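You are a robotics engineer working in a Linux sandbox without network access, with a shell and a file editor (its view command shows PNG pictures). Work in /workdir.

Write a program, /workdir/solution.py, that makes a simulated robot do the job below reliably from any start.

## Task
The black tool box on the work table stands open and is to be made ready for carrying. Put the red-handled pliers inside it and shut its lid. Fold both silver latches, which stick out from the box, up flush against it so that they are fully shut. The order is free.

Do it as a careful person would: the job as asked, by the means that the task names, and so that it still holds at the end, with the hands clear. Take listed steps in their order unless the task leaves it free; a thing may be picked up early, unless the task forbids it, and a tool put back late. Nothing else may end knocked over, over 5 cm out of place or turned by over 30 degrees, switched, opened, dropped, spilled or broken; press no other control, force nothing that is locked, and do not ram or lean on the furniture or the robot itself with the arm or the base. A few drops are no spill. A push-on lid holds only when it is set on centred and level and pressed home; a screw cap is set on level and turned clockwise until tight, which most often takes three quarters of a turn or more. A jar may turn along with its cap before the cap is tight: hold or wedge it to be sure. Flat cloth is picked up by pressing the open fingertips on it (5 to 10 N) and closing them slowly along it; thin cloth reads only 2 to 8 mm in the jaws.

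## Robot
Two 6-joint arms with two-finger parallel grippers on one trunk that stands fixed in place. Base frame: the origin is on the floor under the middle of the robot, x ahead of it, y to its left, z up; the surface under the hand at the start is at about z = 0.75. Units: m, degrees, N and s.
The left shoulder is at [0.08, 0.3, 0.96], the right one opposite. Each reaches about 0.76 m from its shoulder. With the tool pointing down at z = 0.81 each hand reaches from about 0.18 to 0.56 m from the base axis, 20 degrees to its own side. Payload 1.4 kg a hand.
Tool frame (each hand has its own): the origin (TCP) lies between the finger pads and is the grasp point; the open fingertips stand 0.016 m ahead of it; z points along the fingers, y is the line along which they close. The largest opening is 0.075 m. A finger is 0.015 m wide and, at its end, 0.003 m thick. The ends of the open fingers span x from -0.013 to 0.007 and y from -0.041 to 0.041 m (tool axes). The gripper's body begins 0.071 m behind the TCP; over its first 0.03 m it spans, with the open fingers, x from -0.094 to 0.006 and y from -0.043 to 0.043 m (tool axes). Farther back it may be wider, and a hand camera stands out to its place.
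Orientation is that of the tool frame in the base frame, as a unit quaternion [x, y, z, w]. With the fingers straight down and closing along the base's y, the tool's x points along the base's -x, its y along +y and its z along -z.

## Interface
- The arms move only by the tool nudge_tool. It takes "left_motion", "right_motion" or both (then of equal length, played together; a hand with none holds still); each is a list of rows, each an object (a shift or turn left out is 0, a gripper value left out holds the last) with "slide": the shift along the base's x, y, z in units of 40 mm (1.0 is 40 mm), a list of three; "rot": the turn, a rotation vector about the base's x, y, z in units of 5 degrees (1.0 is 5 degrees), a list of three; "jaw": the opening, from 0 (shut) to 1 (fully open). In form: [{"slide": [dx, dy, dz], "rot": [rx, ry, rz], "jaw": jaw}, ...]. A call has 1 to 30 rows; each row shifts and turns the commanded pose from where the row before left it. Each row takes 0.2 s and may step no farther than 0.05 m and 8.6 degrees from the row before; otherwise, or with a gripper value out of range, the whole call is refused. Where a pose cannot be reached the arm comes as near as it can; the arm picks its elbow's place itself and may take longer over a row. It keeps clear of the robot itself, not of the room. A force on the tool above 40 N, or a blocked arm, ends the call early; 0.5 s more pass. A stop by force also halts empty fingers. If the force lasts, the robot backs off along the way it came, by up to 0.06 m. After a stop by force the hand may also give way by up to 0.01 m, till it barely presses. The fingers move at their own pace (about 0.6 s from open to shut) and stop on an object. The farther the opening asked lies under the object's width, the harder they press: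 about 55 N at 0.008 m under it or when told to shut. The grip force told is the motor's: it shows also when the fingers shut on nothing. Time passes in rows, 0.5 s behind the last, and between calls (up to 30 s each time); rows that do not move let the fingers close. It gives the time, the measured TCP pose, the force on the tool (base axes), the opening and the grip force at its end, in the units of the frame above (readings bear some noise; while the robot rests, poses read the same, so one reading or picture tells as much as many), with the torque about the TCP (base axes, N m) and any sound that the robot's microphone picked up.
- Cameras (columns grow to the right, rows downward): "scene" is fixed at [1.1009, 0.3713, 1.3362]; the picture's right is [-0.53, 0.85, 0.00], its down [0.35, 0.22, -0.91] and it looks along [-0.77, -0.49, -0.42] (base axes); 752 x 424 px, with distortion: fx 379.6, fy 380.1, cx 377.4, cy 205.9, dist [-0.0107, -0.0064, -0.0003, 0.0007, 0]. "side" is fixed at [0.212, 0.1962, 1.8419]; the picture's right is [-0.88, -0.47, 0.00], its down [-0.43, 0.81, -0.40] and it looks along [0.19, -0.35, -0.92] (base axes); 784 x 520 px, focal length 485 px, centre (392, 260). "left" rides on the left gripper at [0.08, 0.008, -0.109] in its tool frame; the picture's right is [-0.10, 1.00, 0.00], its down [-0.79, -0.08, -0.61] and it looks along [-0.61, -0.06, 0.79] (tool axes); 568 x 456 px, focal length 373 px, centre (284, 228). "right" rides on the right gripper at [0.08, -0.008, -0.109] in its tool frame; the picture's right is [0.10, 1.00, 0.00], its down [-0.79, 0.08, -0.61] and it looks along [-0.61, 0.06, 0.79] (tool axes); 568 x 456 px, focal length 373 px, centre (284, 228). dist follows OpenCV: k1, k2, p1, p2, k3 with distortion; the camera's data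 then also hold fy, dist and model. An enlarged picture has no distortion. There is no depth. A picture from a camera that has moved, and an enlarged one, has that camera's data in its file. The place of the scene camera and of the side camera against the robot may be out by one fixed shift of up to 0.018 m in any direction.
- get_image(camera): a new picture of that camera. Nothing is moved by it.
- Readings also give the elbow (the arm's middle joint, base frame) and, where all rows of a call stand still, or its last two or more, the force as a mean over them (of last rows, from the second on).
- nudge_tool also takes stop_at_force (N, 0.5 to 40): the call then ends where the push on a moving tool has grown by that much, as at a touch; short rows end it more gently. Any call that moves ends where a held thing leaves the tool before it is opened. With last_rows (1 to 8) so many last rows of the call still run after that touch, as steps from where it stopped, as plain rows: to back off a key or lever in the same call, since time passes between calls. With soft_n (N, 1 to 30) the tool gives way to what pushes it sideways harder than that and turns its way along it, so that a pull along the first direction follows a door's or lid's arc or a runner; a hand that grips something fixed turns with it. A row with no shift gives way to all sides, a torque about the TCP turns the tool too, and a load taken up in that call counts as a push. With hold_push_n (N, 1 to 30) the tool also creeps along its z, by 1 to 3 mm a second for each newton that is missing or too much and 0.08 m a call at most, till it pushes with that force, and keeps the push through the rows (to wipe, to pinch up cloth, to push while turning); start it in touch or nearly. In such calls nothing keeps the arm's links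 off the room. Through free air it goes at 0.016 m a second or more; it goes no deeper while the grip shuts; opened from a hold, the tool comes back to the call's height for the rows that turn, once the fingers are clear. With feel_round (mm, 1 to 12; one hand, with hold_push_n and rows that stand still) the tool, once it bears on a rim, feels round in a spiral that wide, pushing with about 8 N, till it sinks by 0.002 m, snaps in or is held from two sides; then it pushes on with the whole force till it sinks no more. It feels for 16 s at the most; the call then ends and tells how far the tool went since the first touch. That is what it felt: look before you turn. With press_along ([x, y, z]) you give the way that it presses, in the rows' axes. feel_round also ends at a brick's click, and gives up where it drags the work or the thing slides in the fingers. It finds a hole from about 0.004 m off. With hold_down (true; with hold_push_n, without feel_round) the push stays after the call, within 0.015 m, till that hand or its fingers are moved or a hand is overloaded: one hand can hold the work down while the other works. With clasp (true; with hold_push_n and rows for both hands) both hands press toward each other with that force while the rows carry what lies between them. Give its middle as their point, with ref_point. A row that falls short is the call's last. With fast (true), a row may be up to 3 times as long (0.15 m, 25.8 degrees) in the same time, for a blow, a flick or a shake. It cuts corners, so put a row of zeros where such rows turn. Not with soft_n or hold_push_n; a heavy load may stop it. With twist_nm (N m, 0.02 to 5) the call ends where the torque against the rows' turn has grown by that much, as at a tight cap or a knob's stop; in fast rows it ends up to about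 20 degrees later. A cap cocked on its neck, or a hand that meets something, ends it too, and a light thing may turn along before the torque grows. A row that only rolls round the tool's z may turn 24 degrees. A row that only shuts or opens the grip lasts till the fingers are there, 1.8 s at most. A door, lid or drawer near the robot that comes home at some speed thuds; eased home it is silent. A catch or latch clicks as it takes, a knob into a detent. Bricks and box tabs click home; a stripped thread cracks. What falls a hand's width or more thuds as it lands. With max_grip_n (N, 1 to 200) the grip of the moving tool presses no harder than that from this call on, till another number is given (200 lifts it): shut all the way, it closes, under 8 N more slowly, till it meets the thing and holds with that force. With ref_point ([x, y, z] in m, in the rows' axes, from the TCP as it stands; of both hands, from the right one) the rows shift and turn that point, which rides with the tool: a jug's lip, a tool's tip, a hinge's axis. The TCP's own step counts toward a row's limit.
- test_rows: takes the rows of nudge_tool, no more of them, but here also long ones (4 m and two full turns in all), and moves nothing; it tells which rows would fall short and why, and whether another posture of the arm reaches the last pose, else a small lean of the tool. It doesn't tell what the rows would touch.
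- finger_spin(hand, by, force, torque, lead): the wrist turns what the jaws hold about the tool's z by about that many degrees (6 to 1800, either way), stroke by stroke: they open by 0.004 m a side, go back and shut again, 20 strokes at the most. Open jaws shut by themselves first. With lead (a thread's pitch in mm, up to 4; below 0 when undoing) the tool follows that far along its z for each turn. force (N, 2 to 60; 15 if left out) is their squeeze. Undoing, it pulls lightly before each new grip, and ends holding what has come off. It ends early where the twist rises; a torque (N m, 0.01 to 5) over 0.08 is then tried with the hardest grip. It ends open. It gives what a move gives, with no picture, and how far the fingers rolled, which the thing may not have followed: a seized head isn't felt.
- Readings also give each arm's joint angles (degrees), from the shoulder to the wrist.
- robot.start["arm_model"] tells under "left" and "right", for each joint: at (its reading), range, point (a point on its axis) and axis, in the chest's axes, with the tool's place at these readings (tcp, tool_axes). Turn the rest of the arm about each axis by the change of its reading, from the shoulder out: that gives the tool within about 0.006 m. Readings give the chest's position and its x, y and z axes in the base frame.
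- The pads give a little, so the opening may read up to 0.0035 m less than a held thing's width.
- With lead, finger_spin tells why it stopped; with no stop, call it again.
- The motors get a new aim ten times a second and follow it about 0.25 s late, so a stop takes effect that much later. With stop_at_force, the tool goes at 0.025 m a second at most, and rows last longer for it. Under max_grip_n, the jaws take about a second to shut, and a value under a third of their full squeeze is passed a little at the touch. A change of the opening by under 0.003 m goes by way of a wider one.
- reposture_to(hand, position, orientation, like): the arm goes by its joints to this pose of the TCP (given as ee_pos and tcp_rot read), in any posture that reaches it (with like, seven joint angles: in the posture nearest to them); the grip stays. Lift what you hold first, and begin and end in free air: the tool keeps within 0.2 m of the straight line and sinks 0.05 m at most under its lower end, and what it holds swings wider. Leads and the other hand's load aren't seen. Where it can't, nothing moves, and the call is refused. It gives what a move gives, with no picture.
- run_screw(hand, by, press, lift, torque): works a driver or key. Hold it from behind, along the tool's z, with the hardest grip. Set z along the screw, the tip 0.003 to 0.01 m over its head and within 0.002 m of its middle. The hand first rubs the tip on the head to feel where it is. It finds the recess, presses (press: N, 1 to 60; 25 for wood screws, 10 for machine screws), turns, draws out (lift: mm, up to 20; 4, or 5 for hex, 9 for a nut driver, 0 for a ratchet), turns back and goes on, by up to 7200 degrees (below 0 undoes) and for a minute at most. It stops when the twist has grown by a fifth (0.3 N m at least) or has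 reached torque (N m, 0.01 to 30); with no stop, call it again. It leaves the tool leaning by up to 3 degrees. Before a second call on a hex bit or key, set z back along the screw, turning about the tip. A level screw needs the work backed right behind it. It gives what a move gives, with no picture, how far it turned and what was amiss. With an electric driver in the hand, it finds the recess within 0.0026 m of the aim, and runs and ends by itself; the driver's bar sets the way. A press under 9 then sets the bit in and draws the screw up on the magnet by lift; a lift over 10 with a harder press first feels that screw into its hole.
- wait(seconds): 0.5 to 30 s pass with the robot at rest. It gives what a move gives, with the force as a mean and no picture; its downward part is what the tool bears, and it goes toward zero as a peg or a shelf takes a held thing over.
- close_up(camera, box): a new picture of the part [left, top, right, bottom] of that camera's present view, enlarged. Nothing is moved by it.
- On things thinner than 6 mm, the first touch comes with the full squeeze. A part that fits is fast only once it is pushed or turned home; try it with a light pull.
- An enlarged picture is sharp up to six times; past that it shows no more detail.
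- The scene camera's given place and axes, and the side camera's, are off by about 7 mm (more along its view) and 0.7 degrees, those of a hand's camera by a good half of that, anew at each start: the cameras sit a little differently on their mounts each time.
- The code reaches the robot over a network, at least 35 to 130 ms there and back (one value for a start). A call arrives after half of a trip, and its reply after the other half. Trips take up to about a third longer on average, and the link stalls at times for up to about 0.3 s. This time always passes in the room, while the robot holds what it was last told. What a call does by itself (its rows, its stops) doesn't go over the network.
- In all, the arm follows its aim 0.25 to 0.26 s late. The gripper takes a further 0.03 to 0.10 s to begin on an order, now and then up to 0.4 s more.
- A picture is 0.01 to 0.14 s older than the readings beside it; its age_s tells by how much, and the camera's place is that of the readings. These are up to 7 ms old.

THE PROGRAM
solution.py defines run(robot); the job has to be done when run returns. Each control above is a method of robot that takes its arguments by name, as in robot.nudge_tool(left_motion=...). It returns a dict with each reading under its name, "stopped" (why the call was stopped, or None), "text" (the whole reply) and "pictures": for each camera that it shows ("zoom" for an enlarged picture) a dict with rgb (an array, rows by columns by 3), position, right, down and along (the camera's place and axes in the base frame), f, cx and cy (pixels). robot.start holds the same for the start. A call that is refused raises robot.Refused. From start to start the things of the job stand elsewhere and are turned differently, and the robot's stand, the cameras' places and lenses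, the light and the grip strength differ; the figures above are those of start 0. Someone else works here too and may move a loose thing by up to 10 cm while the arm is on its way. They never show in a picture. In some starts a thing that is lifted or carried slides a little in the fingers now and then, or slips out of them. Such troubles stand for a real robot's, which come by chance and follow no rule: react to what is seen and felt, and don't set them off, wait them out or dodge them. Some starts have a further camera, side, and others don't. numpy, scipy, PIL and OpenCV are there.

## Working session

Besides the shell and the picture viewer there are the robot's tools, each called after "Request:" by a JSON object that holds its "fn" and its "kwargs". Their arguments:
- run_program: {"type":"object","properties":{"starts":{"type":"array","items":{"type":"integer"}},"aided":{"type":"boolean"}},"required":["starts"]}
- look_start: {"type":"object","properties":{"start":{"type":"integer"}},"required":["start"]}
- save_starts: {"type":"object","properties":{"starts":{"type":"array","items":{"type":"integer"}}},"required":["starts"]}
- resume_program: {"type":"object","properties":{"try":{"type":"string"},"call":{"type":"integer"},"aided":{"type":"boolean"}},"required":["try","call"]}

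Start 0 reads:
time_s: 0.0
left_ee_pos: [0.3984, 0.3013, 0.886]
left_tcp_rot: [-0.001, 1.0, -0.003, 0.004]
left_force: [-0.1, 0.3, -0.6]
left_ft_torque: [-0.01, 0.0, -0.01]
left_grip_width: 0.075
left_gripper_force: 0.1
left_joint angles: [-0.3, 26.6, 0.0, 93.2, 59.8, 89.6, -0.3]
left_elbow: [0.198, 0.3011, 1.196]
right_ee_pos: [0.3976, -0.3002, 0.8847]
right_tcp_rot: [-0.001, 1.0, 0.003, 0.002]
right_force: [-0.6, 0.6, 0.2]
right_ft_torque: [0.0, 0.03, -0.01]
right_grip_width: 0.075
right_gripper_force: 0.1
right_joint angles: [-0.2, 26.7, 0.0, 93.3, 59.8, 89.6, -0.3]
right_elbow: [0.1988, -0.3001, 1.196]
chest position: [0.0, 0.0001, 0.96]
chest axes: [[1.0, 0.0, 0.0], [0.0, 1.0, 0.0], [0.0, 0.0, 1.0]]
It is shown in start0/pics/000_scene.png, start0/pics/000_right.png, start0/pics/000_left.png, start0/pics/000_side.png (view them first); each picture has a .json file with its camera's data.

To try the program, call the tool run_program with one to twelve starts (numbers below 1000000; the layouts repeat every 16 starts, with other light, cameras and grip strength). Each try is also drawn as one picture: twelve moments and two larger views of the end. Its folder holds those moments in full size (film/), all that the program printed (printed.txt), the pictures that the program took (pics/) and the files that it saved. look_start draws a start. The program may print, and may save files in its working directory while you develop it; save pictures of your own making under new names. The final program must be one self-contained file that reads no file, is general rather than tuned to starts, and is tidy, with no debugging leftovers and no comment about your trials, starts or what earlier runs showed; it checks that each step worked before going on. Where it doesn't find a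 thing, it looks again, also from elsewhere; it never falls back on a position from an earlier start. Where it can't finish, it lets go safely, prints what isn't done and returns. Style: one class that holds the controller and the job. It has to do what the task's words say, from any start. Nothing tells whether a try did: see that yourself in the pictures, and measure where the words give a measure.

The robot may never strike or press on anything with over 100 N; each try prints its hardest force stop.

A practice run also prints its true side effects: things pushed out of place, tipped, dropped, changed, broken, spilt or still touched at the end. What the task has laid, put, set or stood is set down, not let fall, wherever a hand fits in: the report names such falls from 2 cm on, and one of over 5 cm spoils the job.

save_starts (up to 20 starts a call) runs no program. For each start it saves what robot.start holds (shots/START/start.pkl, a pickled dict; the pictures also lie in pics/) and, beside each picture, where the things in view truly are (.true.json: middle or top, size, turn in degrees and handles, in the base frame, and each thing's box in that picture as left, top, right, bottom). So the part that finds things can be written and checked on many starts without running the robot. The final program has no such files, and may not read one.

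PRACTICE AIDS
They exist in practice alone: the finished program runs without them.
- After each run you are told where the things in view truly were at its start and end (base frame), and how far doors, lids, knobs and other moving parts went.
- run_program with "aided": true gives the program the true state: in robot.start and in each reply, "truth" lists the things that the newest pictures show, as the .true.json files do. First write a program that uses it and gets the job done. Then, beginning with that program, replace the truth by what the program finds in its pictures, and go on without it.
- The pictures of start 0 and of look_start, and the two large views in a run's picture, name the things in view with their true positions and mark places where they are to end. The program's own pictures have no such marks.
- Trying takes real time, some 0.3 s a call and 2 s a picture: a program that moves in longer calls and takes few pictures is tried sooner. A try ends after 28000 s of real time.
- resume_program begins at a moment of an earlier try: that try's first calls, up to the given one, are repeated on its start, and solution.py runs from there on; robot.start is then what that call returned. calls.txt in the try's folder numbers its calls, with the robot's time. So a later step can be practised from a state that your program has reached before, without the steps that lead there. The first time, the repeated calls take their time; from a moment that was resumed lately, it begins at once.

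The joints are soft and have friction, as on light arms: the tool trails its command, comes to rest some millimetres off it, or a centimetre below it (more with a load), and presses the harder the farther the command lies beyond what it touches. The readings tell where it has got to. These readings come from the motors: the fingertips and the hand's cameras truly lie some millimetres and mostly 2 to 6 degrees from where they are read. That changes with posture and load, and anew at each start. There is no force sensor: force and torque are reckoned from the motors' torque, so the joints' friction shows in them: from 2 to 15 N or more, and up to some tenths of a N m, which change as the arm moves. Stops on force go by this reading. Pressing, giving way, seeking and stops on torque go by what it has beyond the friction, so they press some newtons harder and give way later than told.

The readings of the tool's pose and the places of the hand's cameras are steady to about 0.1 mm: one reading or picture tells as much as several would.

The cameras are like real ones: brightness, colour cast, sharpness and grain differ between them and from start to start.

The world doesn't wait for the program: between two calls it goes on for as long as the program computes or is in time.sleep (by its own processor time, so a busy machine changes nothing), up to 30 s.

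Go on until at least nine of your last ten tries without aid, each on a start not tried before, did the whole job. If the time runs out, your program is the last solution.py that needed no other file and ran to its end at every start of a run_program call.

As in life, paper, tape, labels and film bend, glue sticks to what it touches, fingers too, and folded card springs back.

```bash
cd /workdir; ls -laR . | head -50; cat start0/pics/*.json; nproc; free -g; python3 -c "import cv2, scipy, numpy; print(cv2.__version__, scipy.__version__, numpy.__version__)"; python3 --version; pip list 2>/dev/null
```

```text
.:
total 16
drwxr-xr-x  4 agent agent 4096 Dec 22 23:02 .
drwxr-xr-x 22 root  root  4096 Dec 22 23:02 ..
drwxr-xr-x  2 agent agent 4096 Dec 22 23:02 pics
drwxr-xr-x  3 agent agent 4096 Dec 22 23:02 start0

./pics:
total 8
drwxr-xr-x 2 agent agent 4096 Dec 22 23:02 .
drwxr-xr-x 4 agent agent 4096 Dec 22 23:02 ..

./start0:
total 12
drwxr-xr-x 3 agent agent 4096 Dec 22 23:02 .
drwxr-xr-x 4 agent agent 4096 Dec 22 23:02 ..
drwxr-xr-x 2 agent agent 4096 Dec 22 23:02 pics

./start0/pics:
total 1628
drwxr-xr-x 2 agent agent   4096 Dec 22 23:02 .
drwxr-xr-x 3 agent agent   4096 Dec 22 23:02 ..
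-rw-r--r-- 1 agent agent    200 Jan  1  1970 000_left.json
-rw-r--r-- 1 agent agent 277110 Jan  1  1970 000_left.png
-rw-r--r-- 1 agent agent    196 Jan  1  1970 000_right.json
-rw-r--r-- 1 agent agent 315302 Jan  1  1970 000_right.png
-rw-r--r-- 1 agent agent    276 Jan  1  1970 000_scene.json
-rw-r--r-- 1 agent agent 426492 Jan  1  1970 000_scene.png
-rw-r--r-- 1 agent agent    195 Jan  1  1970 000_side.json
-rw-r--r-- 1 agent agent 617670 Jan  1  1970 000_side.png
{"position": [0.3179, 0.3093, 0.9944], "right": [0.0969, 0.9952, -0.0055], "down": [0.7823, -0.0728, 0.6187], "along": [0.6154, -0.0642, -0.7857], "f": 372.9, "cx": 284.0, "cy": 228.0, "age_s": 0.046}{"position": [0.3168, -0.3102, 0.9942], "right": [-0.0989, 0.995, 0.0072], "down": [0.7847, 0.0735, 0.6156], "along": [0.612, 0.0665, -0.788], "f": 372.9, "cx": 284.0, "cy": 228.0, "age_s": 0.043}{"position": [1.1009, 0.3713, 1.3362], "right": [-0.5339, 0.8456, 0.0], "down": [0.3517, 0.2221, -0.9094], "along": [-0.769, -0.4855, -0.4159], "f": 379.6, "cx": 377.4, "cy": 205.9, "fy": 380.1, "dist": [-0.0107, -0.0064, -0.0003, 0.0007, 0], "model": "radial", "age_s": 0.12}{"position": [0.212, 0.1962, 1.8419], "right": [-0.881, -0.4731, 0.0], "down": [-0.4337, 0.8077, -0.3994], "along": [0.189, -0.3519, -0.9168], "f": 485.2, "cx": 392.0, "cy": 260.0, "age_s": 0.11}2
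               total        used        free      shared  buff/cache   available
Mem:               3           0           3           0           0           3
Swap:              0           0           0
4.12.0 1.16.1 2.3.5
Python 3.13.15
```

View /workdir/start0/pics/000_scene.png

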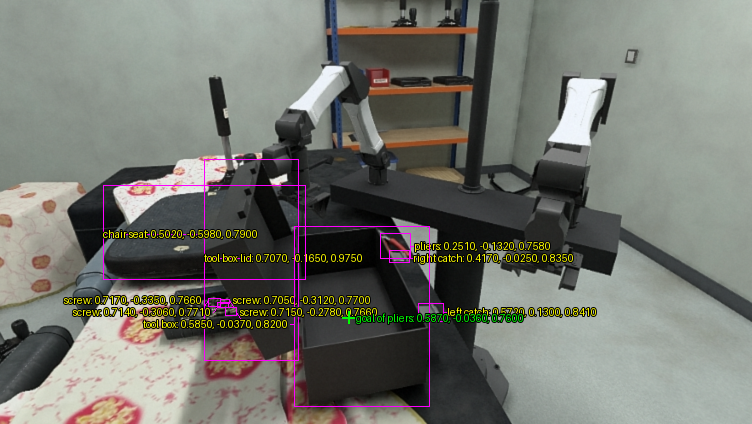

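View /workdir/start0/pics/000_side.png

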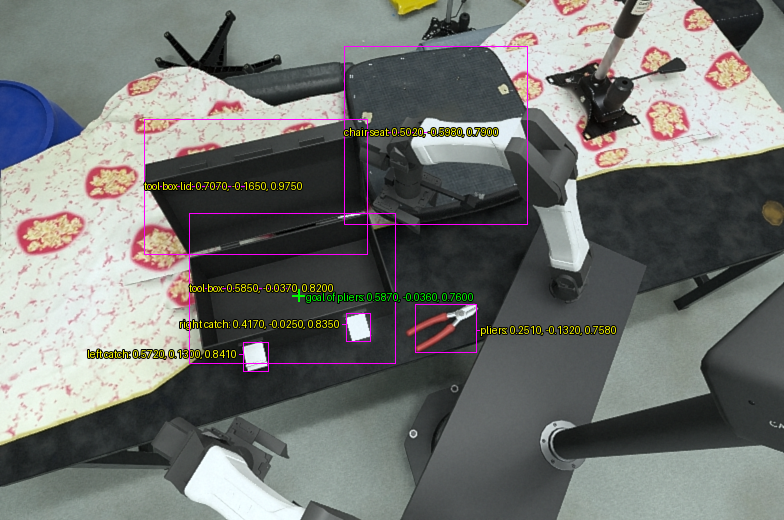

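View /workdir/start0/pics/000_left.png

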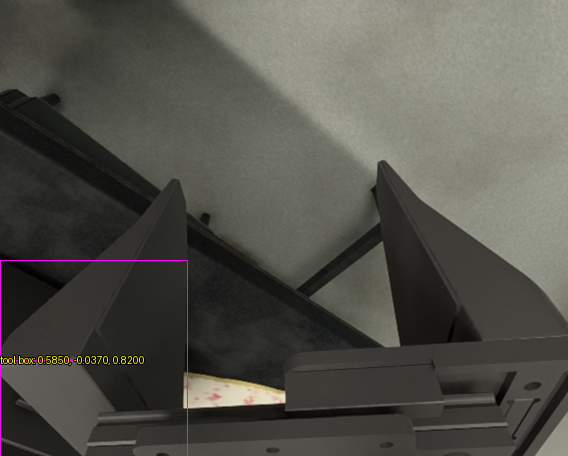

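View /workdir/start0/pics/000_right.png

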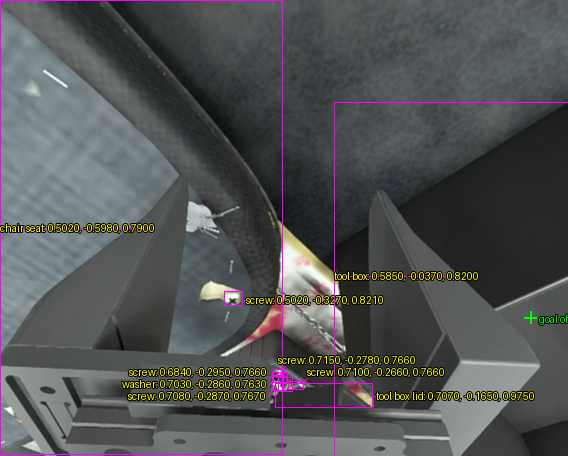

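Request:
{"fn": "save_starts", "kwargs": {"starts": [0,1,2,3,4,5,6,7,8,9,10,11,12,13,14,15,16,17,18,19]}}

```text
shots/0: start.pkl, pics/000_scene.true.json, pics/000_right.true.json, pics/000_left.true.json, pics/000_side.true.json
shots/1: start.pkl, pics/000_scene.true.json, pics/000_right.true.json, pics/000_left.true.json, pics/000_side.true.json
shots/2: start.pkl, pics/000_scene.true.json, pics/000_right.true.json, pics/000_left.true.json, pics/000_side.true.json
shots/3: start.pkl, pics/000_scene.true.json, pics/000_right.true.json, pics/000_left.true.json, pics/000_side.true.json
shots/4: start.pkl, pics/000_scene.true.json, pics/000_right.true.json, pics/000_left.true.json, pics/000_side.true.json
shots/5: start.pkl, pics/000_scene.true.json, pics/000_right.true.json, pics/000_left.true.json, pics/000_side.true.json
shots/6: start.pkl, pics/000_scene.true.json, pics/000_right.true.json, pics/000_left.true.json, pics/000_side.true.json
shots/7: start.pkl, pics/000_scene.true.json, pics/000_right.true.json, pics/000_left.true.json, pics/000_side.true.json
shots/8: start.pkl, pics/000_scene.true.json, pics/000_right.true.json, pics/000_left.true.json, pics/000_side.true.json
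shots/9: start.pkl, pics/000_scene.true.json, pics/000_right.true.json, pics/000_left.true.json, pics/000_side.true.json
shots/10: start.pkl, pics/000_scene.true.json, pics/000_right.true.json, pics/000_left.true.json, pics/000_side.true.json
shots/11: start.pkl, pics/000_scene.true.json, pics/000_right.true.json, pics/000_left.true.json, pics/000_side.true.json
shots/12: start.pkl, pics/000_scene.true.json, pics/000_right.true.json, pics/000_left.true.json, pics/000_side.true.json
shots/13: start.pkl, pics/000_scene.true.json, pics/000_right.true.json, pics/000_left.true.json, pics/000_side.true.json
shots/14: start.pkl, pics/000_scene.true.json, pics/000_right.true.json, pics/000_left.true.json, pics/000_side.true.json
shots/15: start.pkl, pics/000_scene.true.json, pics/000_right.true.json, pics/000_left.true.json, pics/000_side.true.json
shots/16: start.pkl, pics/000_scene.true.json, pics/000_right.true.json, pics/000_left.true.json, pics/000_side.true.json
shots/17: start.pkl, pics/000_scene.true.json, pics/000_right.true.json, pics/000_left.true.json, pics/000_side.true.json
shots/18: start.pkl, pics/000_scene.true.json, pics/000_right.true.json, pics/000_left.true.json, pics/000_side.true.json
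shots/19: start.pkl, pics/000_scene.true.json, pics/000_right.true.json, pics/000_left.true.json, pics/000_side.true.json
```

```bash
cd /workdir; ls shots/0 shots/0/pics; cat shots/0/pics/000_side.true.json; echo; python3 -c "
import pickle
s=pickle.load(open('shots/0/start.pkl','rb'))
for k,v in s.items():
    if k=='pictures':
        for c,p in v.items(): print(c,{a:(b.shape if a=='rgb' else b) for a,b in p.items()})
    else: print(k,v)
"
```

```text
shots/0:
pics
start.pkl

shots/0/pics:
000_left.json
000_left.png
000_left.true.json
000_right.json
000_right.png
000_right.true.json
000_scene.json
000_scene.png
000_scene.true.json
000_side.json
000_side.png
000_side.true.json
{"time_s": 0.0, "things": [{"name": "pliers", "centre": [0.251, -0.132, 0.758], "size": [0.173, 0.04, 0.016], "yaw": -123.0, "tilt": 1, "foot_top_z": [0.748, 0.767], "handles": [[0.28, -0.102, 0.757]], "box": [415, 304, 476, 352]}, {"name": "tool box", "top": [0.587, -0.036, 0.76], "size": [0.38, 0.188], "yaw": -135.0}, {"name": "tool box lid", "centre": [0.707, -0.165, 0.975], "handles": [[0.701, -0.164, 1.09]], "moves": "turns", "axis": [0.7, 0.71, 0.03], "pivot": [0.66, -0.114, 0.879], "now": 105.0, "shut_open": [0.0, 105.0], "box": [144, 119, 367, 254]}, {"name": "left catch", "centre": [0.572, 0.13, 0.841], "handles": [[0.554, 0.149, 0.835]], "moves": "turns", "axis": [-0.7, -0.71, -0.03], "pivot": [0.586, 0.116, 0.855], "now": 100.0, "shut_open": [0.0, 100.0], "box": [243, 342, 268, 371]}, {"name": "right catch", "centre": [0.417, -0.025, 0.835], "handles": [[0.398, -0.007, 0.828]], "moves": "turns", "axis": [-0.7, -0.71, -0.03], "pivot": [0.431, -0.04, 0.848], "now": 100.0, "shut_open": [0.0, 100.0], "box": [346, 313, 370, 341]}, {"name": "screw", "centre": [0.502, -0.327, 0.821], "size":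 [0.011, 0.011, 0.026], "yaw": -135.0, "tilt": 0, "foot_top_z": [0.808, 0.834]}, {"name": "screw", "centre": [0.684, -0.295, 0.766], "size": [0.011, 0.011, 0.026], "yaw": -90.0, "tilt": 83, "foot_top_z": [0.759, 0.774]}, {"name": "chair seat", "centre": [0.502, -0.598, 0.79], "size": [0.473, 0.519, 0.08], "yaw": -135.0, "tilt": 0, "foot_top_z": [0.75, 0.83], "box": [344, 46, 527, 224]}, {"name": "screw", "centre": [0.705, -0.312, 0.77], "size": [0.011, 0.011, 0.026], "yaw": -131.0, "tilt": 107, "foot_top_z": [0.76, 0.781]}, {"name": "washer", "centre": [0.703, -0.286, 0.763], "size": [0.018, 0.018, 0.002], "yaw": -75.0, "tilt": 0, "foot_top_z": [0.762, 0.763]}, {"name": "screw", "centre": [0.708, -0.287, 0.767], "size": [0.011, 0.011, 0.026], "yaw": 75.0, "tilt": 79, "foot_top_z": [0.758, 0.777]}, {"name": "screw", "centre": [0.71, -0.266, 0.766], "size": [0.011, 0.011, 0.026], "yaw": 48.0, "tilt": 83, "foot_top_z": [0.757, 0.776]}, {"name": "tool box", "centre": [0.585, -0.037, 0.82], "size": [0.4, 0.223, 0.127], "yaw": -135.0, "tilt": 2, "foot_top_z": [0.75, 0.89], "box": [189, 213, 395, 363]}, {"name": "screw", "centre": [0.714, -0.306, 0.771], "size": [0.011, 0.011, 0.026], "yaw": -158.0, "tilt": 111, "foot_top_z": [0.761, 0.781]}, {"name": "screw", "centre": [0.717, -0.335, 0.766], "size": [0.011, 0.011, 0.026], "yaw": -109.0, "tilt": 83, "foot_top_z": [0.757, 0.776]}, {"name": "screw", "centre": [0.715, -0.278, 0.766], "size": [0.011, 0.011, 0.026], "yaw": -104.0, "tilt": 83, "foot_top_z": [0.759, 0.774]}]}
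stopped None
text time_s: 0.0
left_ee_pos: [0.3984, 0.3013, 0.886]
left_tcp_rot: [-0.001, 1.0, -0.003, 0.004]
left_force: [-0.1, 0.3, -0.6]
left_ft_torque: [-0.01, 0.0, -0.01]
left_grip_width: 0.075
left_gripper_force: 0.1
left_joint angles: [-0.3, 26.6, 0.0, 93.2, 59.8, 89.6, -0.3]
left_elbow: [0.198, 0.3011, 1.196]
right_ee_pos: [0.3976, -0.3002, 0.8847]
right_tcp_rot: [-0.001, 1.0, 0.003, 0.002]
right_force: [-0.6, 0.6, 0.2]
right_ft_torque: [0.0, 0.03, -0.01]
right_grip_width: 0.075
right_gripper_force: 0.1
right_joint angles: [-0.2, 26.7, 0.0, 93.3, 59.8, 89.6, -0.3]
right_elbow: [0.1988, -0.3001, 1.196]
chest position: [0.0, 0.0001, 0.96]
chest axes: [[1.0, 0.0, 0.0], [0.0, 1.0, 0.0], [0.0, 0.0, 1.0]]
time_s 0.0
left_ee_pos [0.3984, 0.3013, 0.886]
left_tcp_rot [-0.001, 1.0, -0.003, 0.004]
left_force [-0.1, 0.3, -0.6]
left_ft_torque [-0.01, 0.0, -0.01]
left_grip_width 0.075
left_gripper_force 0.1
left_joint angles [-0.3, 26.6, 0.0, 93.2, 59.8, 89.6, -0.3]
left_elbow [0.198, 0.3011, 1.196]
right_ee_pos [0.3976, -0.3002, 0.8847]
right_tcp_rot [-0.001, 1.0, 0.003, 0.002]
right_force [-0.6, 0.6, 0.2]
right_ft_torque [0.0, 0.03, -0.01]
right_grip_width 0.075
right_gripper_force 0.1
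right_joint angles [-0.2, 26.7, 0.0, 93.3, 59.8, 89.6, -0.3]
right_elbow [0.1988, -0.3001, 1.196]
chest position [0.0, 0.0001, 0.96]
chest axes [[1.0, 0.0, 0.0], [0.0, 1.0, 0.0], [0.0, 0.0, 1.0]]
scene {'position': array([1.1009, 0.3713, 1.3362]), 'right': array([-0.5339,  0.8456,  0.    ]), 'down': array([ 0.3517,  0.2221, -0.9094]), 'along': array([-0.769 , -0.4855, -0.4159]), 'f': 379.6, 'cx': 377.4, 'cy': 205.9, 'fy': 380.1, 'dist': array([-0.0107, -0.0064, -0.0003,  0.0007,  0.    ]), 'model': 'radial', 'age_s': 0.12, 'rgb': (424, 752, 3)}
right {'position': array([ 0.3168, -0.3102,  0.9942]), 'right': array([-0.0989,  0.995 ,  0.0072]), 'down': array([0.7847, 0.0735, 0.6156]), 'along': array([ 0.612 ,  0.0665, -0.788 ]), 'f': 372.9, 'cx': 284.0, 'cy': 228.0, 'age_s': 0.043, 'rgb': (456, 568, 3)}
left {'position': array([0.3179, 0.3093, 0.9944]), 'right': array([ 0.0969,  0.9952, -0.0055]), 'down': array([ 0.7823, -0.0728,  0.6187]), 'along': array([ 0.6154, -0.0642, -0.7857]), 'f': 372.9, 'cx': 284.0, 'cy': 228.0, 'age_s': 0.046, 'rgb': (456, 568, 3)}
side {'position': array([0.212 , 0.1962, 1.8419]), 'right': array([-0.881 , -0.4731,  0.    ]), 'down': array([-0.4337,  0.8077, -0.3994]), 'along': array([ 0.189 , -0.3519, -0.9168]), 'f': 485.2, 'cx': 392.0, 'cy': 260.0, 'age_s': 0.11, 'rgb': (520, 784, 3)}
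arm_model {'left': {'at': [-0.34, 26.57, 0.0, 93.21, 59.8, 89.64, -0.28], 'range': [[-148.0, 173.0], [-88.0, 118.0], [0.0, 0.0], [2.0, 175.0], [-88.0, 88.0], [2.0, 178.0], [-118.0, 118.0]], 'point': [[0.06, 0.3, -0.0409], [0.08, 0.3001, 0.0], [0.08, 0.3001, 0.0], [0.1981, 0.3008, 0.2361], [0.4405, 0.3022, 0.1665], [0.4806, 0.3025, 0.0928], [0.4413, 0.302, 0.0572]], 'axis': [[0.0, 0.0, -1.0], [-0.006, 1.0, 0.0], [0.0, 0.0, 0.0], [-0.006, 1.0, 0.0], [-0.006, 1.0, 0.0], [1.0, 0.006, 0.0073], [-0.0074, 0.0063, 1.0]], 'slides': [False, False, False, False, False, False, False], 'tcp': [0.3983, 0.3012, -0.0741], 'tool_axes': [[-1.0, -0.0011, -0.0074], [-0.0011, 1.0, -0.0063], [0.0074, -0.0063, -1.0]]}, 'right': {'at': [-0.21, 26.73, 0.0, 93.31, 59.77, 89.57, -0.31], 'range': [[-148.0, 173.0], [-88.0, 118.0], [0.0, 0.0], [2.0, 175.0], [-88.0, 88.0], [2.0, 178.0], [-118.0, 118.0]], 'point': [[0.06, -0.3, -0.0409], [0.08, -0.3, 0.0], [0.08, -0.3, 0.0], [0.1988, -0.3005, 0.2358], [0.4409, -0.3014, 0.165], [0.4806, -0.3016, 0.0912], [0.4412, -0.3011, 0.0557]], 'axis': [[0.0, 0.0, 1.0], [0.0037, 1.0, 0.0], [0.0, 0.0, 0.0], [0.0037, 1.0, 0.0], [0.0037, 1.0, 0.0], [-1.0, 0.0037, -0.0033], [0.0033, 0.0075, -1.0]], 'slides': [False, False, False, False, False, False, False], 'tcp': [0.3977, -0.3002, -0.0754], 'tool_axes': [[-1.0, -0.0017, -0.0033], [-0.0018, 1.0, 0.0074], [0.0033, 0.0075, -1.0]]}}
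```

```bash
cd /workdir; cat > dump.py <<'E'
import pickle,json,glob,sys
import numpy as np
for i in range(20):
    s=pickle.load(open(f'shots/{i}/start.pkl','rb'))
    T={}
    for f in glob.glob(f'shots/{i}/pics/*.true.json'):
        for t in json.load(open(f))['things']:
            n=t['name']
            if n=='tool box' and 'top' in t: n='floor'
            T[n]=t
    print('---',i,list(s['pictures']), s['left_ee_pos'], s['right_ee_pos'], 'scene',s['pictures']['scene']['position'], s['pictures']['scene']['rgb'].shape, round(s['pictures']['scene']['f']))
    for n in ['tool box','floor','pliers','tool box lid','left catch','right catch']:
        t=T.get(n)
        if t: print('  ',n,{k:v for k,v in t.items() if k not in('name','box','moves','shut_open')})
        else: print('  ',n,None)
    print('   others',[k for k in T if k not in ['tool box','floor','pliers','tool box lid','left catch','right catch']])
E
python3 dump.py
```

```text
--- 0 ['scene', 'right', 'left', 'side'] [0.3984, 0.3013, 0.886] [0.3976, -0.3002, 0.8847] scene [1.1009 0.3713 1.3362] (424, 752, 3) 380
   tool box {'centre': [0.585, -0.037, 0.82], 'size': [0.4, 0.223, 0.127], 'yaw': -135.0, 'tilt': 2, 'foot_top_z': [0.75, 0.89]}
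   floor {'top': [0.587, -0.036, 0.76], 'size': [0.38, 0.188], 'yaw': -135.0}
   pliers {'centre': [0.251, -0.132, 0.758], 'size': [0.173, 0.04, 0.016], 'yaw': -123.0, 'tilt': 1, 'foot_top_z': [0.748, 0.767], 'handles': [[0.28, -0.102, 0.757]]}
   tool box lid {'centre': [0.707, -0.165, 0.975], 'handles': [[0.701, -0.164, 1.09]], 'axis': [0.7, 0.71, 0.03], 'pivot': [0.66, -0.114, 0.879], 'now': 105.0}
   left catch {'centre': [0.572, 0.13, 0.841], 'handles': [[0.554, 0.149, 0.835]], 'axis': [-0.7, -0.71, -0.03], 'pivot': [0.586, 0.116, 0.855], 'now': 100.0}
   right catch {'centre': [0.417, -0.025, 0.835], 'handles': [[0.398, -0.007, 0.828]], 'axis': [-0.7, -0.71, -0.03], 'pivot': [0.431, -0.04, 0.848], 'now': 100.0}
   others ['screw', 'chair seat', 'washer']
--- 1 ['scene', 'right', 'left', 'side'] [0.3973, 0.3011, 0.8852] [0.3965, -0.3004, 0.8843] scene [0.8341 0.7276 1.1976] (424, 752, 3) 382
   tool box {'centre': [0.585, 0.033, 0.82], 'size': [0.4, 0.223, 0.127], 'yaw': -135.0, 'tilt': 2, 'foot_top_z': [0.75, 0.89]}
   floor {'top': [0.587, 0.034, 0.76], 'size': [0.38, 0.188], 'yaw': -135.0}
   pliers {'centre': [0.251, -0.137, 0.758], 'size': [0.173, 0.04, 0.016], 'yaw': -113.0, 'tilt': 1, 'foot_top_z': [0.748, 0.767], 'handles': [[0.274, -0.103, 0.757]]}
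   tool box lid {'centre': [0.707, -0.095, 0.975], 'handles': [[0.701, -0.093, 1.09]], 'axis': [0.7, 0.71, 0.03], 'pivot': [0.66, -0.044, 0.879], 'now': 105.0}
   left catch {'centre': [0.572, 0.201, 0.841], 'handles': [[0.554, 0.22, 0.835]], 'axis': [-0.7, -0.71, -0.03], 'pivot': [0.586, 0.186, 0.855], 'now': 100.0}
   right catch {'centre': [0.417, 0.045, 0.835], 'handles': [[0.398, 0.064, 0.828]], 'axis': [-0.7, -0.71, -0.03], 'pivot': [0.431, 0.031, 0.848], 'now': 100.0}
   others ['screw', 'chair seat', 'washer']
--- 2 ['scene', 'right', 'left', 'side'] [0.3977, 0.298, 0.8847] [0.399, -0.2984, 0.887] scene [1.2519 0.8065 1.5259] (424, 752, 3) 563
   tool box {'centre': [0.621, 0.069, 0.82], 'size': [0.4, 0.223, 0.127], 'yaw': -135.0, 'tilt': 2, 'foot_top_z': [0.75, 0.89]}
   floor {'top': [0.622, 0.07, 0.76], 'size': [0.38, 0.188], 'yaw': -135.0}
   pliers {'centre': [0.334, -0.149, 0.758], 'size': [0.173, 0.04, 0.016], 'yaw': -129.0, 'tilt': 1, 'foot_top_z': [0.748, 0.767], 'handles': [[0.365, -0.123, 0.757]]}
   tool box lid {'centre': [0.742, -0.059, 0.975], 'handles': [[0.736, -0.058, 1.09]], 'axis': [0.7, 0.71, 0.03], 'pivot': [0.696, -0.008, 0.879], 'now': 105.0}
   left catch {'centre': [0.607, 0.236, 0.841], 'handles': [[0.589, 0.255, 0.835]], 'axis': [-0.7, -0.71, -0.03], 'pivot': [0.621, 0.222, 0.855], 'now': 100.0}
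   right catch {'centre': [0.452, 0.081, 0.835], 'handles': [[0.434, 0.099, 0.828]], 'axis': [-0.7, -0.71, -0.03], 'pivot': [0.466, 0.066, 0.848], 'now': 100.0}
   others ['screw', 'chair seat', 'screw tray']
--- 3 ['scene', 'right', 'left', 'side'] [0.3989, 0.3002, 0.8861] [0.398, -0.2981, 0.8855] scene [1.0494 0.882  1.4497] (424, 752, 3) 558
   tool box {'centre': [0.585, -0.037, 0.82], 'size': [0.4, 0.223, 0.127], 'yaw': -135.0, 'tilt': 2, 'foot_top_z': [0.75, 0.89]}
   floor {'top': [0.587, -0.036, 0.76], 'size': [0.38, 0.188], 'yaw': -135.0}
   pliers {'centre': [0.309, -0.246, 0.758], 'size': [0.173, 0.04, 0.016], 'yaw': -173.0, 'tilt': 1, 'foot_top_z': [0.748, 0.767], 'handles': [[0.35, -0.249, 0.757]]}
   tool box lid {'centre': [0.707, -0.165, 0.975], 'handles': [[0.701, -0.164, 1.09]], 'axis': [0.7, 0.71, 0.03], 'pivot': [0.66, -0.114, 0.879], 'now': 105.0}
   left catch {'centre': [0.572, 0.13, 0.841], 'handles': [[0.554, 0.149, 0.835]], 'axis': [-0.7, -0.71, -0.03], 'pivot': [0.586, 0.116, 0.855], 'now': 100.0}
   right catch {'centre': [0.417, -0.025, 0.835], 'handles': [[0.398, -0.007, 0.828]], 'axis': [-0.7, -0.71, -0.03], 'pivot': [0.431, -0.04, 0.848], 'now': 100.0}
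   others ['screw', 'chair seat', 'cross-head screwdriver', 'screw tray']
--- 4 ['scene', 'right', 'left', 'side'] [0.3964, 0.2977, 0.8849] [0.3973, -0.2999, 0.8846] scene [1.102  0.9205 1.5354] (424, 752, 3) 561
   tool box {'centre': [0.656, 0.033, 0.82], 'size': [0.4, 0.223, 0.127], 'yaw': -135.0, 'tilt': 2, 'foot_top_z': [0.75, 0.89]}
   floor {'top': [0.658, 0.034, 0.76], 'size': [0.38, 0.188], 'yaw': -135.0}
   pliers {'centre': [0.287, -0.126, 0.758], 'size': [0.173, 0.04, 0.016], 'yaw': -174.0, 'tilt': 1, 'foot_top_z': [0.748, 0.767], 'handles': [[0.328, -0.13, 0.757]]}
   tool box lid {'centre': [0.778, -0.095, 0.975], 'handles': [[0.771, -0.093, 1.09]], 'axis': [0.7, 0.71, 0.03], 'pivot': [0.731, -0.044, 0.879], 'now': 105.0}
   left catch {'centre': [0.642, 0.201, 0.841], 'handles': [[0.624, 0.22, 0.835]], 'axis': [-0.7, -0.71, -0.03], 'pivot': [0.657, 0.186, 0.855], 'now': 100.0}
   right catch {'centre': [0.487, 0.045, 0.835], 'handles': [[0.469, 0.064, 0.828]], 'axis': [-0.7, -0.71, -0.03], 'pivot': [0.502, 0.031, 0.848], 'now': 100.0}
   others ['screw', 'chair seat', 'flat screwdriver', 'screw tray']
--- 5 ['scene', 'right', 'left', 'side'] [0.3982, 0.3007, 0.8854] [0.3967, -0.2994, 0.8848] scene [ 0.3458 -0.1419  1.9503] (424, 752, 3) 332
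   tool box {'centre': [0.621, 0.069, 0.82], 'size': [0.4, 0.223, 0.127], 'yaw': -135.0, 'tilt': 2, 'foot_top_z': [0.75, 0.89]}
   floor {'top': [0.622, 0.07, 0.76], 'size': [0.38, 0.188], 'yaw': -135.0}
   pliers {'centre': [0.298, -0.154, 0.758], 'size': [0.173, 0.04, 0.016], 'yaw': 14.0, 'tilt': 1, 'foot_top_z': [0.748, 0.767], 'handles': [[0.257, -0.156, 0.757]]}
   tool box lid {'centre': [0.742, -0.059, 0.975], 'handles': [[0.736, -0.058, 1.09]], 'axis': [0.7, 0.71, 0.03], 'pivot': [0.696, -0.008, 0.879], 'now': 105.0}
   left catch {'centre': [0.607, 0.236, 0.841], 'handles': [[0.589, 0.255, 0.835]], 'axis': [-0.7, -0.71, -0.03], 'pivot': [0.621, 0.222, 0.855], 'now': 100.0}
   right catch {'centre': [0.452, 0.081, 0.835], 'handles': [[0.434, 0.099, 0.828]], 'axis': [-0.7, -0.71, -0.03], 'pivot': [0.466, 0.066, 0.848], 'now': 100.0}
   others ['screw', 'chair seat', 'flat screwdriver']
--- 6 ['scene', 'right', 'left', 'side'] [0.3937, 0.3011, 0.8908] [0.3963, -0.2997, 0.8842] scene [ 0.6567 -0.7964  1.398 ] (424, 752, 3) 372
   tool box {'centre': [0.59, 0.137, 0.82], 'size': [0.4, 0.223, 0.127], 'yaw': -90.0, 'tilt': 2, 'foot_top_z': [0.75, 0.89]}
   floor {'top': [0.591, 0.139, 0.76], 'size': [0.38, 0.188], 'yaw': -90.0}
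   pliers {'centre': [0.473, -0.273, 0.758], 'size': [0.173, 0.04, 0.016], 'yaw': 111.0, 'tilt': 1, 'foot_top_z': [0.748, 0.767], 'handles': [[0.48, -0.314, 0.757]]}
   tool box lid {'centre': [0.767, 0.133, 0.975], 'handles': [[0.761, 0.129, 1.09]], 'axis': [0.0, 1.0, 0.03], 'pivot': [0.698, 0.136, 0.879], 'now': 105.0}
   left catch {'centre': [0.462, 0.247, 0.841], 'handles': [[0.436, 0.247, 0.835]], 'axis': [0.0, -1.0, -0.03], 'pivot': [0.482, 0.246, 0.855], 'now': 100.0}
   right catch {'centre': [0.463, 0.027, 0.835], 'handles': [[0.437, 0.027, 0.828]], 'axis': [0.0, -1.0, -0.03], 'pivot': [0.483, 0.026, 0.848], 'now': 100.0}
   others ['cross-head screwdriver']
--- 7 ['scene', 'right', 'left', 'side'] [0.3972, 0.2974, 0.8869] [0.3953, -0.3009, 0.8856] scene [1.0377 0.9036 1.5599] (424, 752, 3) 560
   tool box {'centre': [0.55, 0.069, 0.82], 'size': [0.4, 0.223, 0.127], 'yaw': -135.0, 'tilt': 2, 'foot_top_z': [0.75, 0.89]}
   floor {'top': [0.552, 0.07, 0.76], 'size': [0.38, 0.188], 'yaw': -135.0}
   pliers {'centre': [0.224, -0.21, 0.758], 'size': [0.173, 0.04, 0.016], 'yaw': -155.0, 'tilt': 1, 'foot_top_z': [0.748, 0.767], 'handles': [[0.264, -0.2, 0.757]]}
   tool box lid {'centre': [0.672, -0.059, 0.975], 'handles': [[0.665, -0.058, 1.09]], 'axis': [0.7, 0.71, 0.03], 'pivot': [0.625, -0.008, 0.879], 'now': 105.0}
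   left catch {'centre': [0.536, 0.236, 0.841], 'handles': [[0.518, 0.255, 0.835]], 'axis': [-0.7, -0.71, -0.03], 'pivot': [0.551, 0.222, 0.855], 'now': 100.0}
   right catch {'centre': [0.381, 0.081, 0.835], 'handles': [[0.363, 0.099, 0.828]], 'axis': [-0.7, -0.71, -0.03], 'pivot': [0.395, 0.066, 0.848], 'now': 100.0}
   others ['screw', 'chair seat']
--- 8 ['scene', 'right', 'left', 'side'] [0.3974, 0.2975, 0.8849] [0.3971, -0.3026, 0.8844] scene [1.0474 0.5485 1.4016] (424, 752, 3) 382
   tool box {'centre': [0.656, 0.033, 0.82], 'size': [0.4, 0.223, 0.127], 'yaw': -135.0, 'tilt': 2, 'foot_top_z': [0.75, 0.89]}
   floor {'top': [0.658, 0.034, 0.76], 'size': [0.38, 0.188], 'yaw': -135.0}
   pliers {'centre': [0.39, -0.197, 0.758], 'size': [0.173, 0.04, 0.016], 'yaw': -108.0, 'tilt': 1, 'foot_top_z': [0.748, 0.767], 'handles': [[0.409, -0.16, 0.757]]}
   tool box lid {'centre': [0.778, -0.095, 0.975], 'handles': [[0.771, -0.093, 1.09]], 'axis': [0.7, 0.71, 0.03], 'pivot': [0.731, -0.044, 0.879], 'now': 105.0}
   left catch {'centre': [0.642, 0.201, 0.841], 'handles': [[0.624, 0.22, 0.835]], 'axis': [-0.7, -0.71, -0.03], 'pivot': [0.657, 0.186, 0.855], 'now': 100.0}
   right catch {'centre': [0.487, 0.045, 0.835], 'handles': [[0.469, 0.064, 0.828]], 'axis': [-0.7, -0.71, -0.03], 'pivot': [0.502, 0.031, 0.848], 'now': 100.0}
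   others ['screw', 'chair seat', 'flat screwdriver', 'screw tray']
--- 9 ['scene', 'right', 'left', 'side'] [0.3976, 0.2975, 0.8847] [0.3961, -0.3005, 0.8842] scene [ 0.2621 -0.096   1.9103] (424, 752, 3) 393
   tool box {'centre': [0.621, 0.069, 0.82], 'size': [0.4, 0.223, 0.127], 'yaw': -135.0, 'tilt': 2, 'foot_top_z': [0.75, 0.89]}
   floor {'top': [0.622, 0.07, 0.76], 'size': [0.38, 0.188], 'yaw': -135.0}
   pliers {'centre': [0.394, -0.191, 0.758], 'size': [0.173, 0.04, 0.016], 'yaw': -128.0, 'tilt': 1, 'foot_top_z': [0.748, 0.767], 'handles': [[0.424, -0.164, 0.757]]}
   tool box lid {'centre': [0.742, -0.059, 0.975], 'handles': [[0.736, -0.058, 1.09]], 'axis': [0.7, 0.71, 0.03], 'pivot': [0.696, -0.008, 0.879], 'now': 105.0}
   left catch {'centre': [0.607, 0.236, 0.841], 'handles': [[0.589, 0.255, 0.835]], 'axis': [-0.7, -0.71, -0.03], 'pivot': [0.621, 0.222, 0.855], 'now': 100.0}
   right catch {'centre': [0.452, 0.081, 0.835], 'handles': [[0.434, 0.099, 0.828]], 'axis': [-0.7, -0.71, -0.03], 'pivot': [0.466, 0.066, 0.848], 'now': 100.0}
   others ['chair seat', 'screw', 'washer', 'flat screwdriver']
--- 10 ['scene', 'right', 'left', 'side'] [0.3978, 0.2968, 0.8856] [0.3972, -0.3008, 0.8844] scene [0.9502 0.6291 1.2926] (424, 752, 3) 372
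   tool box {'centre': [0.585, 0.033, 0.82], 'size': [0.4, 0.223, 0.127], 'yaw': -135.0, 'tilt': 2, 'foot_top_z': [0.75, 0.89]}
   floor {'top': [0.587, 0.034, 0.76], 'size': [0.38, 0.188], 'yaw': -135.0}
   pliers {'centre': [0.299, -0.111, 0.758], 'size': [0.173, 0.04, 0.016], 'yaw': -103.0, 'tilt': 1, 'foot_top_z': [0.748, 0.767], 'handles': [[0.316, -0.073, 0.757]]}
   tool box lid {'centre': [0.707, -0.095, 0.975], 'handles': [[0.701, -0.093, 1.09]], 'axis': [0.7, 0.71, 0.03], 'pivot': [0.66, -0.044, 0.879], 'now': 105.0}
   left catch {'centre': [0.572, 0.201, 0.841], 'handles': [[0.554, 0.22, 0.835]], 'axis': [-0.7, -0.71, -0.03], 'pivot': [0.586, 0.186, 0.855], 'now': 100.0}
   right catch {'centre': [0.417, 0.045, 0.835], 'handles': [[0.398, 0.064, 0.828]], 'axis': [-0.7, -0.71, -0.03], 'pivot': [0.431, 0.031, 0.848], 'now': 100.0}
   others ['screw', 'chair seat', 'washer']
--- 11 ['scene', 'right', 'left', 'side'] [0.397, 0.2975, 0.8854] [0.399, -0.3005, 0.8847] scene [1.0097 0.5614 1.3127] (424, 752, 3) 369
   tool box {'centre': [0.55, 0.069, 0.82], 'size': [0.4, 0.223, 0.127], 'yaw': -135.0, 'tilt': 2, 'foot_top_z': [0.75, 0.89]}
   floor {'top': [0.552, 0.07, 0.76], 'size': [0.38, 0.188], 'yaw': -135.0}
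   pliers {'centre': [0.239, -0.085, 0.758], 'size': [0.173, 0.04, 0.016], 'yaw': 3.0, 'tilt': 1, 'foot_top_z': [0.748, 0.767], 'handles': [[0.198, -0.08, 0.757]]}
   tool box lid {'centre': [0.672, -0.059, 0.975], 'handles': [[0.665, -0.058, 1.09]], 'axis': [0.7, 0.71, 0.03], 'pivot': [0.625, -0.008, 0.879], 'now': 105.0}
   left catch {'centre': [0.536, 0.236, 0.841], 'handles': [[0.518, 0.255, 0.835]], 'axis': [-0.7, -0.71, -0.03], 'pivot': [0.551, 0.222, 0.855], 'now': 100.0}
   right catch {'centre': [0.381, 0.081, 0.835], 'handles': [[0.363, 0.099, 0.828]], 'axis': [-0.7, -0.71, -0.03], 'pivot': [0.395, 0.066, 0.848], 'now': 100.0}
   others ['screw', 'chair seat', 'washer']
--- 12 ['scene', 'right', 'left', 'side'] [0.3983, 0.2974, 0.8858] [0.3968, -0.3025, 0.8842] scene [-0.0951 -1.3699  1.6665] (424, 752, 3) 574
   tool box {'centre': [0.59, 0.137, 0.82], 'size': [0.4, 0.223, 0.127], 'yaw': -90.0, 'tilt': 2, 'foot_top_z': [0.75, 0.89]}
   floor {'top': [0.591, 0.139, 0.76], 'size': [0.38, 0.188], 'yaw': -90.0}
   pliers {'centre': [0.534, -0.234, 0.758], 'size': [0.173, 0.04, 0.016], 'yaw': 90.0, 'tilt': 1, 'foot_top_z': [0.748, 0.767], 'handles': [[0.526, -0.274, 0.757]]}
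   tool box lid {'centre': [0.767, 0.133, 0.975], 'handles': [[0.761, 0.129, 1.09]], 'axis': [0.0, 1.0, 0.03], 'pivot': [0.698, 0.136, 0.879], 'now': 105.0}
   left catch {'centre': [0.462, 0.247, 0.841], 'handles': [[0.436, 0.247, 0.835]], 'axis': [0.0, -1.0, -0.03], 'pivot': [0.482, 0.246, 0.855], 'now': 100.0}
   right catch {'centre': [0.463, 0.027, 0.835], 'handles': [[0.437, 0.027, 0.828]], 'axis': [0.0, -1.0, -0.03], 'pivot': [0.483, 0.026, 0.848], 'now': 100.0}
   others ['screw', 'cross-head screwdriver']
--- 13 ['scene', 'right', 'left', 'side'] [0.3967, 0.2991, 0.8844] [0.3942, -0.2995, 0.8844] scene [1.0202 0.5875 1.2059] (424, 752, 3) 367
   tool box {'centre': [0.585, 0.033, 0.82], 'size': [0.4, 0.223, 0.127], 'yaw': -135.0, 'tilt': 2, 'foot_top_z': [0.75, 0.89]}
   floor {'top': [0.587, 0.034, 0.76], 'size': [0.38, 0.188], 'yaw': -135.0}
   pliers {'centre': [0.242, -0.131, 0.758], 'size': [0.173, 0.04, 0.016], 'yaw': -128.0, 'tilt': 1, 'foot_top_z': [0.748, 0.767], 'handles': [[0.272, -0.104, 0.757]]}
   tool box lid {'centre': [0.707, -0.095, 0.975], 'handles': [[0.701, -0.093, 1.09]], 'axis': [0.7, 0.71, 0.03], 'pivot': [0.66, -0.044, 0.879], 'now': 105.0}
   left catch {'centre': [0.572, 0.201, 0.841], 'handles': [[0.554, 0.22, 0.835]], 'axis': [-0.7, -0.71, -0.03], 'pivot': [0.586, 0.186, 0.855], 'now': 100.0}
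   right catch {'centre': [0.417, 0.045, 0.835], 'handles': [[0.398, 0.064, 0.828]], 'axis': [-0.7, -0.71, -0.03], 'pivot': [0.431, 0.031, 0.848], 'now': 100.0}
   others ['screw', 'chair seat']
--- 14 ['scene', 'right', 'left', 'side'] [0.3974, 0.3009, 0.8851] [0.3973, -0.2985, 0.8846] scene [1.0075 0.4991 1.2773] (424, 752, 3) 367
   tool box {'centre': [0.585, -0.037, 0.82], 'size': [0.4, 0.223, 0.127], 'yaw': -135.0, 'tilt': 2, 'foot_top_z': [0.75, 0.89]}
   floor {'top': [0.587, -0.036, 0.76], 'size': [0.38, 0.188], 'yaw': -135.0}
   pliers {'centre': [0.27, -0.327, 0.758], 'size': [0.173, 0.04, 0.016], 'yaw': 12.0, 'tilt': 1, 'foot_top_z': [0.748, 0.767], 'handles': [[0.229, -0.328, 0.757]]}
   tool box lid {'centre': [0.707, -0.165, 0.975], 'handles': [[0.701, -0.164, 1.09]], 'axis': [0.7, 0.71, 0.03], 'pivot': [0.66, -0.114, 0.879], 'now': 105.0}
   left catch {'centre': [0.572, 0.13, 0.841], 'handles': [[0.554, 0.149, 0.835]], 'axis': [-0.7, -0.71, -0.03], 'pivot': [0.586, 0.116, 0.855], 'now': 100.0}
   right catch {'centre': [0.417, -0.025, 0.835], 'handles': [[0.398, -0.007, 0.828]], 'axis': [-0.7, -0.71, -0.03], 'pivot': [0.431, -0.04, 0.848], 'now': 100.0}
   others ['screw', 'chair seat', 'washer', 'cross-head screwdriver']
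--- 15 ['scene', 'right', 'left', 'side'] [0.3987, 0.3004, 0.8859] [0.3994, -0.297, 0.8848] scene [1.0664 0.4622 1.393 ] (424, 752, 3) 386
   tool box {'centre': [0.621, -0.002, 0.82], 'size': [0.4, 0.223, 0.127], 'yaw': -135.0, 'tilt': 2, 'foot_top_z': [0.75, 0.89]}
   floor {'top': [0.622, -0.001, 0.76], 'size': [0.38, 0.188], 'yaw': -135.0}
   pliers {'centre': [0.293, -0.112, 0.758], 'size': [0.173, 0.04, 0.016], 'yaw': -75.0, 'tilt': 1, 'foot_top_z': [0.748, 0.767], 'handles': [[0.291, -0.071, 0.757]]}
   tool box lid {'centre': [0.742, -0.13, 0.975], 'handles': [[0.736, -0.129, 1.09]], 'axis': [0.7, 0.71, 0.03], 'pivot': [0.696, -0.079, 0.879], 'now': 105.0}
   left catch {'centre': [0.607, 0.166, 0.841], 'handles': [[0.589, 0.184, 0.835]], 'axis': [-0.7, -0.71, -0.03], 'pivot': [0.621, 0.151, 0.855], 'now': 100.0}
   right catch {'centre': [0.452, 0.01, 0.835], 'handles': [[0.434, 0.028, 0.828]], 'axis': [-0.7, -0.71, -0.03], 'pivot': [0.466, -0.005, 0.848], 'now': 100.0}
   others ['screw', 'chair seat', 'washer']
--- 16 ['scene', 'right', 'left', 'side'] [0.3984, 0.3014, 0.8858] [0.3978, -0.3005, 0.8848] scene [0.9477 0.5201 1.3896] (424, 752, 3) 383
   tool box {'centre': [0.585, -0.037, 0.82], 'size': [0.4, 0.223, 0.127], 'yaw': -135.0, 'tilt': 2, 'foot_top_z': [0.75, 0.89]}
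   floor {'top': [0.587, -0.036, 0.76], 'size': [0.38, 0.188], 'yaw': -135.0}
   pliers {'centre': [0.251, -0.132, 0.758], 'size': [0.173, 0.04, 0.016], 'yaw': -123.0, 'tilt': 1, 'foot_top_z': [0.748, 0.767], 'handles': [[0.28, -0.102, 0.757]]}
   tool box lid {'centre': [0.707, -0.165, 0.975], 'handles': [[0.701, -0.164, 1.09]], 'axis': [0.7, 0.71, 0.03], 'pivot': [0.66, -0.114, 0.879], 'now': 105.0}
   left catch {'centre': [0.572, 0.13, 0.841], 'handles': [[0.554, 0.149, 0.835]], 'axis': [-0.7, -0.71, -0.03], 'pivot': [0.586, 0.116, 0.855], 'now': 100.0}
   right catch {'centre': [0.417, -0.025, 0.835], 'handles': [[0.398, -0.007, 0.828]], 'axis': [-0.7, -0.71, -0.03], 'pivot': [0.431, -0.04, 0.848], 'now': 100.0}
   others ['screw', 'chair seat', 'washer']
--- 17 ['scene', 'right', 'left', 'side'] [0.3974, 0.3008, 0.8855] [0.3965, -0.3015, 0.8844] scene [1.0165 0.5925 1.2005] (424, 752, 3) 367
   tool box {'centre': [0.585, 0.033, 0.82], 'size': [0.4, 0.223, 0.127], 'yaw': -135.0, 'tilt': 2, 'foot_top_z': [0.75, 0.89]}
   floor {'top': [0.587, 0.034, 0.76], 'size': [0.38, 0.188], 'yaw': -135.0}
   pliers {'centre': [0.251, -0.137, 0.758], 'size': [0.173, 0.04, 0.016], 'yaw': -113.0, 'tilt': 1, 'foot_top_z': [0.748, 0.767], 'handles': [[0.274, -0.103, 0.757]]}
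   tool box lid {'centre': [0.707, -0.095, 0.975], 'handles': [[0.701, -0.093, 1.09]], 'axis': [0.7, 0.71, 0.03], 'pivot': [0.66, -0.044, 0.879], 'now': 105.0}
   left catch {'centre': [0.572, 0.201, 0.841], 'handles': [[0.554, 0.22, 0.835]], 'axis': [-0.7, -0.71, -0.03], 'pivot': [0.586, 0.186, 0.855], 'now': 100.0}
   right catch {'centre': [0.417, 0.045, 0.835], 'handles': [[0.398, 0.064, 0.828]], 'axis': [-0.7, -0.71, -0.03], 'pivot': [0.431, 0.031, 0.848], 'now': 100.0}
   others ['screw', 'chair seat', 'washer']
--- 18 ['scene', 'right', 'left', 'side'] [0.3977, 0.3001, 0.885] [0.3988, -0.3006, 0.8871] scene [1.0574 0.5309 1.4091] (424, 752, 3) 386
   tool box {'centre': [0.621, 0.069, 0.82], 'size': [0.4, 0.223, 0.127], 'yaw': -135.0, 'tilt': 2, 'foot_top_z': [0.75, 0.89]}
   floor {'top': [0.622, 0.07, 0.76], 'size': [0.38, 0.188], 'yaw': -135.0}
   pliers {'centre': [0.334, -0.149, 0.758], 'size': [0.173, 0.04, 0.016], 'yaw': -129.0, 'tilt': 1, 'foot_top_z': [0.748, 0.767], 'handles': [[0.365, -0.123, 0.757]]}
   tool box lid {'centre': [0.742, -0.059, 0.975], 'handles': [[0.736, -0.058, 1.09]], 'axis': [0.7, 0.71, 0.03], 'pivot': [0.696, -0.008, 0.879], 'now': 105.0}
   left catch {'centre': [0.607, 0.236, 0.841], 'handles': [[0.589, 0.255, 0.835]], 'axis': [-0.7, -0.71, -0.03], 'pivot': [0.621, 0.222, 0.855], 'now': 100.0}
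   right catch {'centre': [0.452, 0.081, 0.835], 'handles': [[0.434, 0.099, 0.828]], 'axis': [-0.7, -0.71, -0.03], 'pivot': [0.466, 0.066, 0.848], 'now': 100.0}
   others ['screw', 'chair seat', 'flat screwdriver', 'screw tray', 'washer']
--- 19 ['scene', 'right', 'left', 'side'] [0.3986, 0.2974, 0.8856] [0.3975, -0.3004, 0.8842] scene [0.7519 0.7132 1.1741] (424, 752, 3) 400
   tool box {'centre': [0.585, -0.037, 0.82], 'size': [0.4, 0.223, 0.127], 'yaw': -135.0, 'tilt': 2, 'foot_top_z': [0.75, 0.89]}
   floor {'top': [0.587, -0.036, 0.76], 'size': [0.38, 0.188], 'yaw': -135.0}
   pliers {'centre': [0.309, -0.246, 0.758], 'size': [0.173, 0.04, 0.016], 'yaw': -173.0, 'tilt': 1, 'foot_top_z': [0.748, 0.767], 'handles': [[0.35, -0.249, 0.757]]}
   tool box lid {'centre': [0.707, -0.165, 0.975], 'handles': [[0.701, -0.164, 1.09]], 'axis': [0.7, 0.71, 0.03], 'pivot': [0.66, -0.114, 0.879], 'now': 105.0}
   left catch {'centre': [0.572, 0.13, 0.841], 'handles': [[0.554, 0.149, 0.835]], 'axis': [-0.7, -0.71, -0.03], 'pivot': [0.586, 0.116, 0.855], 'now': 100.0}
   right catch {'centre': [0.417, -0.025, 0.835], 'handles': [[0.398, -0.007, 0.828]], 'axis': [-0.7, -0.71, -0.03], 'pivot': [0.431, -0.04, 0.848], 'now': 100.0}
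   others ['screw', 'chair seat', 'cross-head screwdriver', 'screw tray']
```

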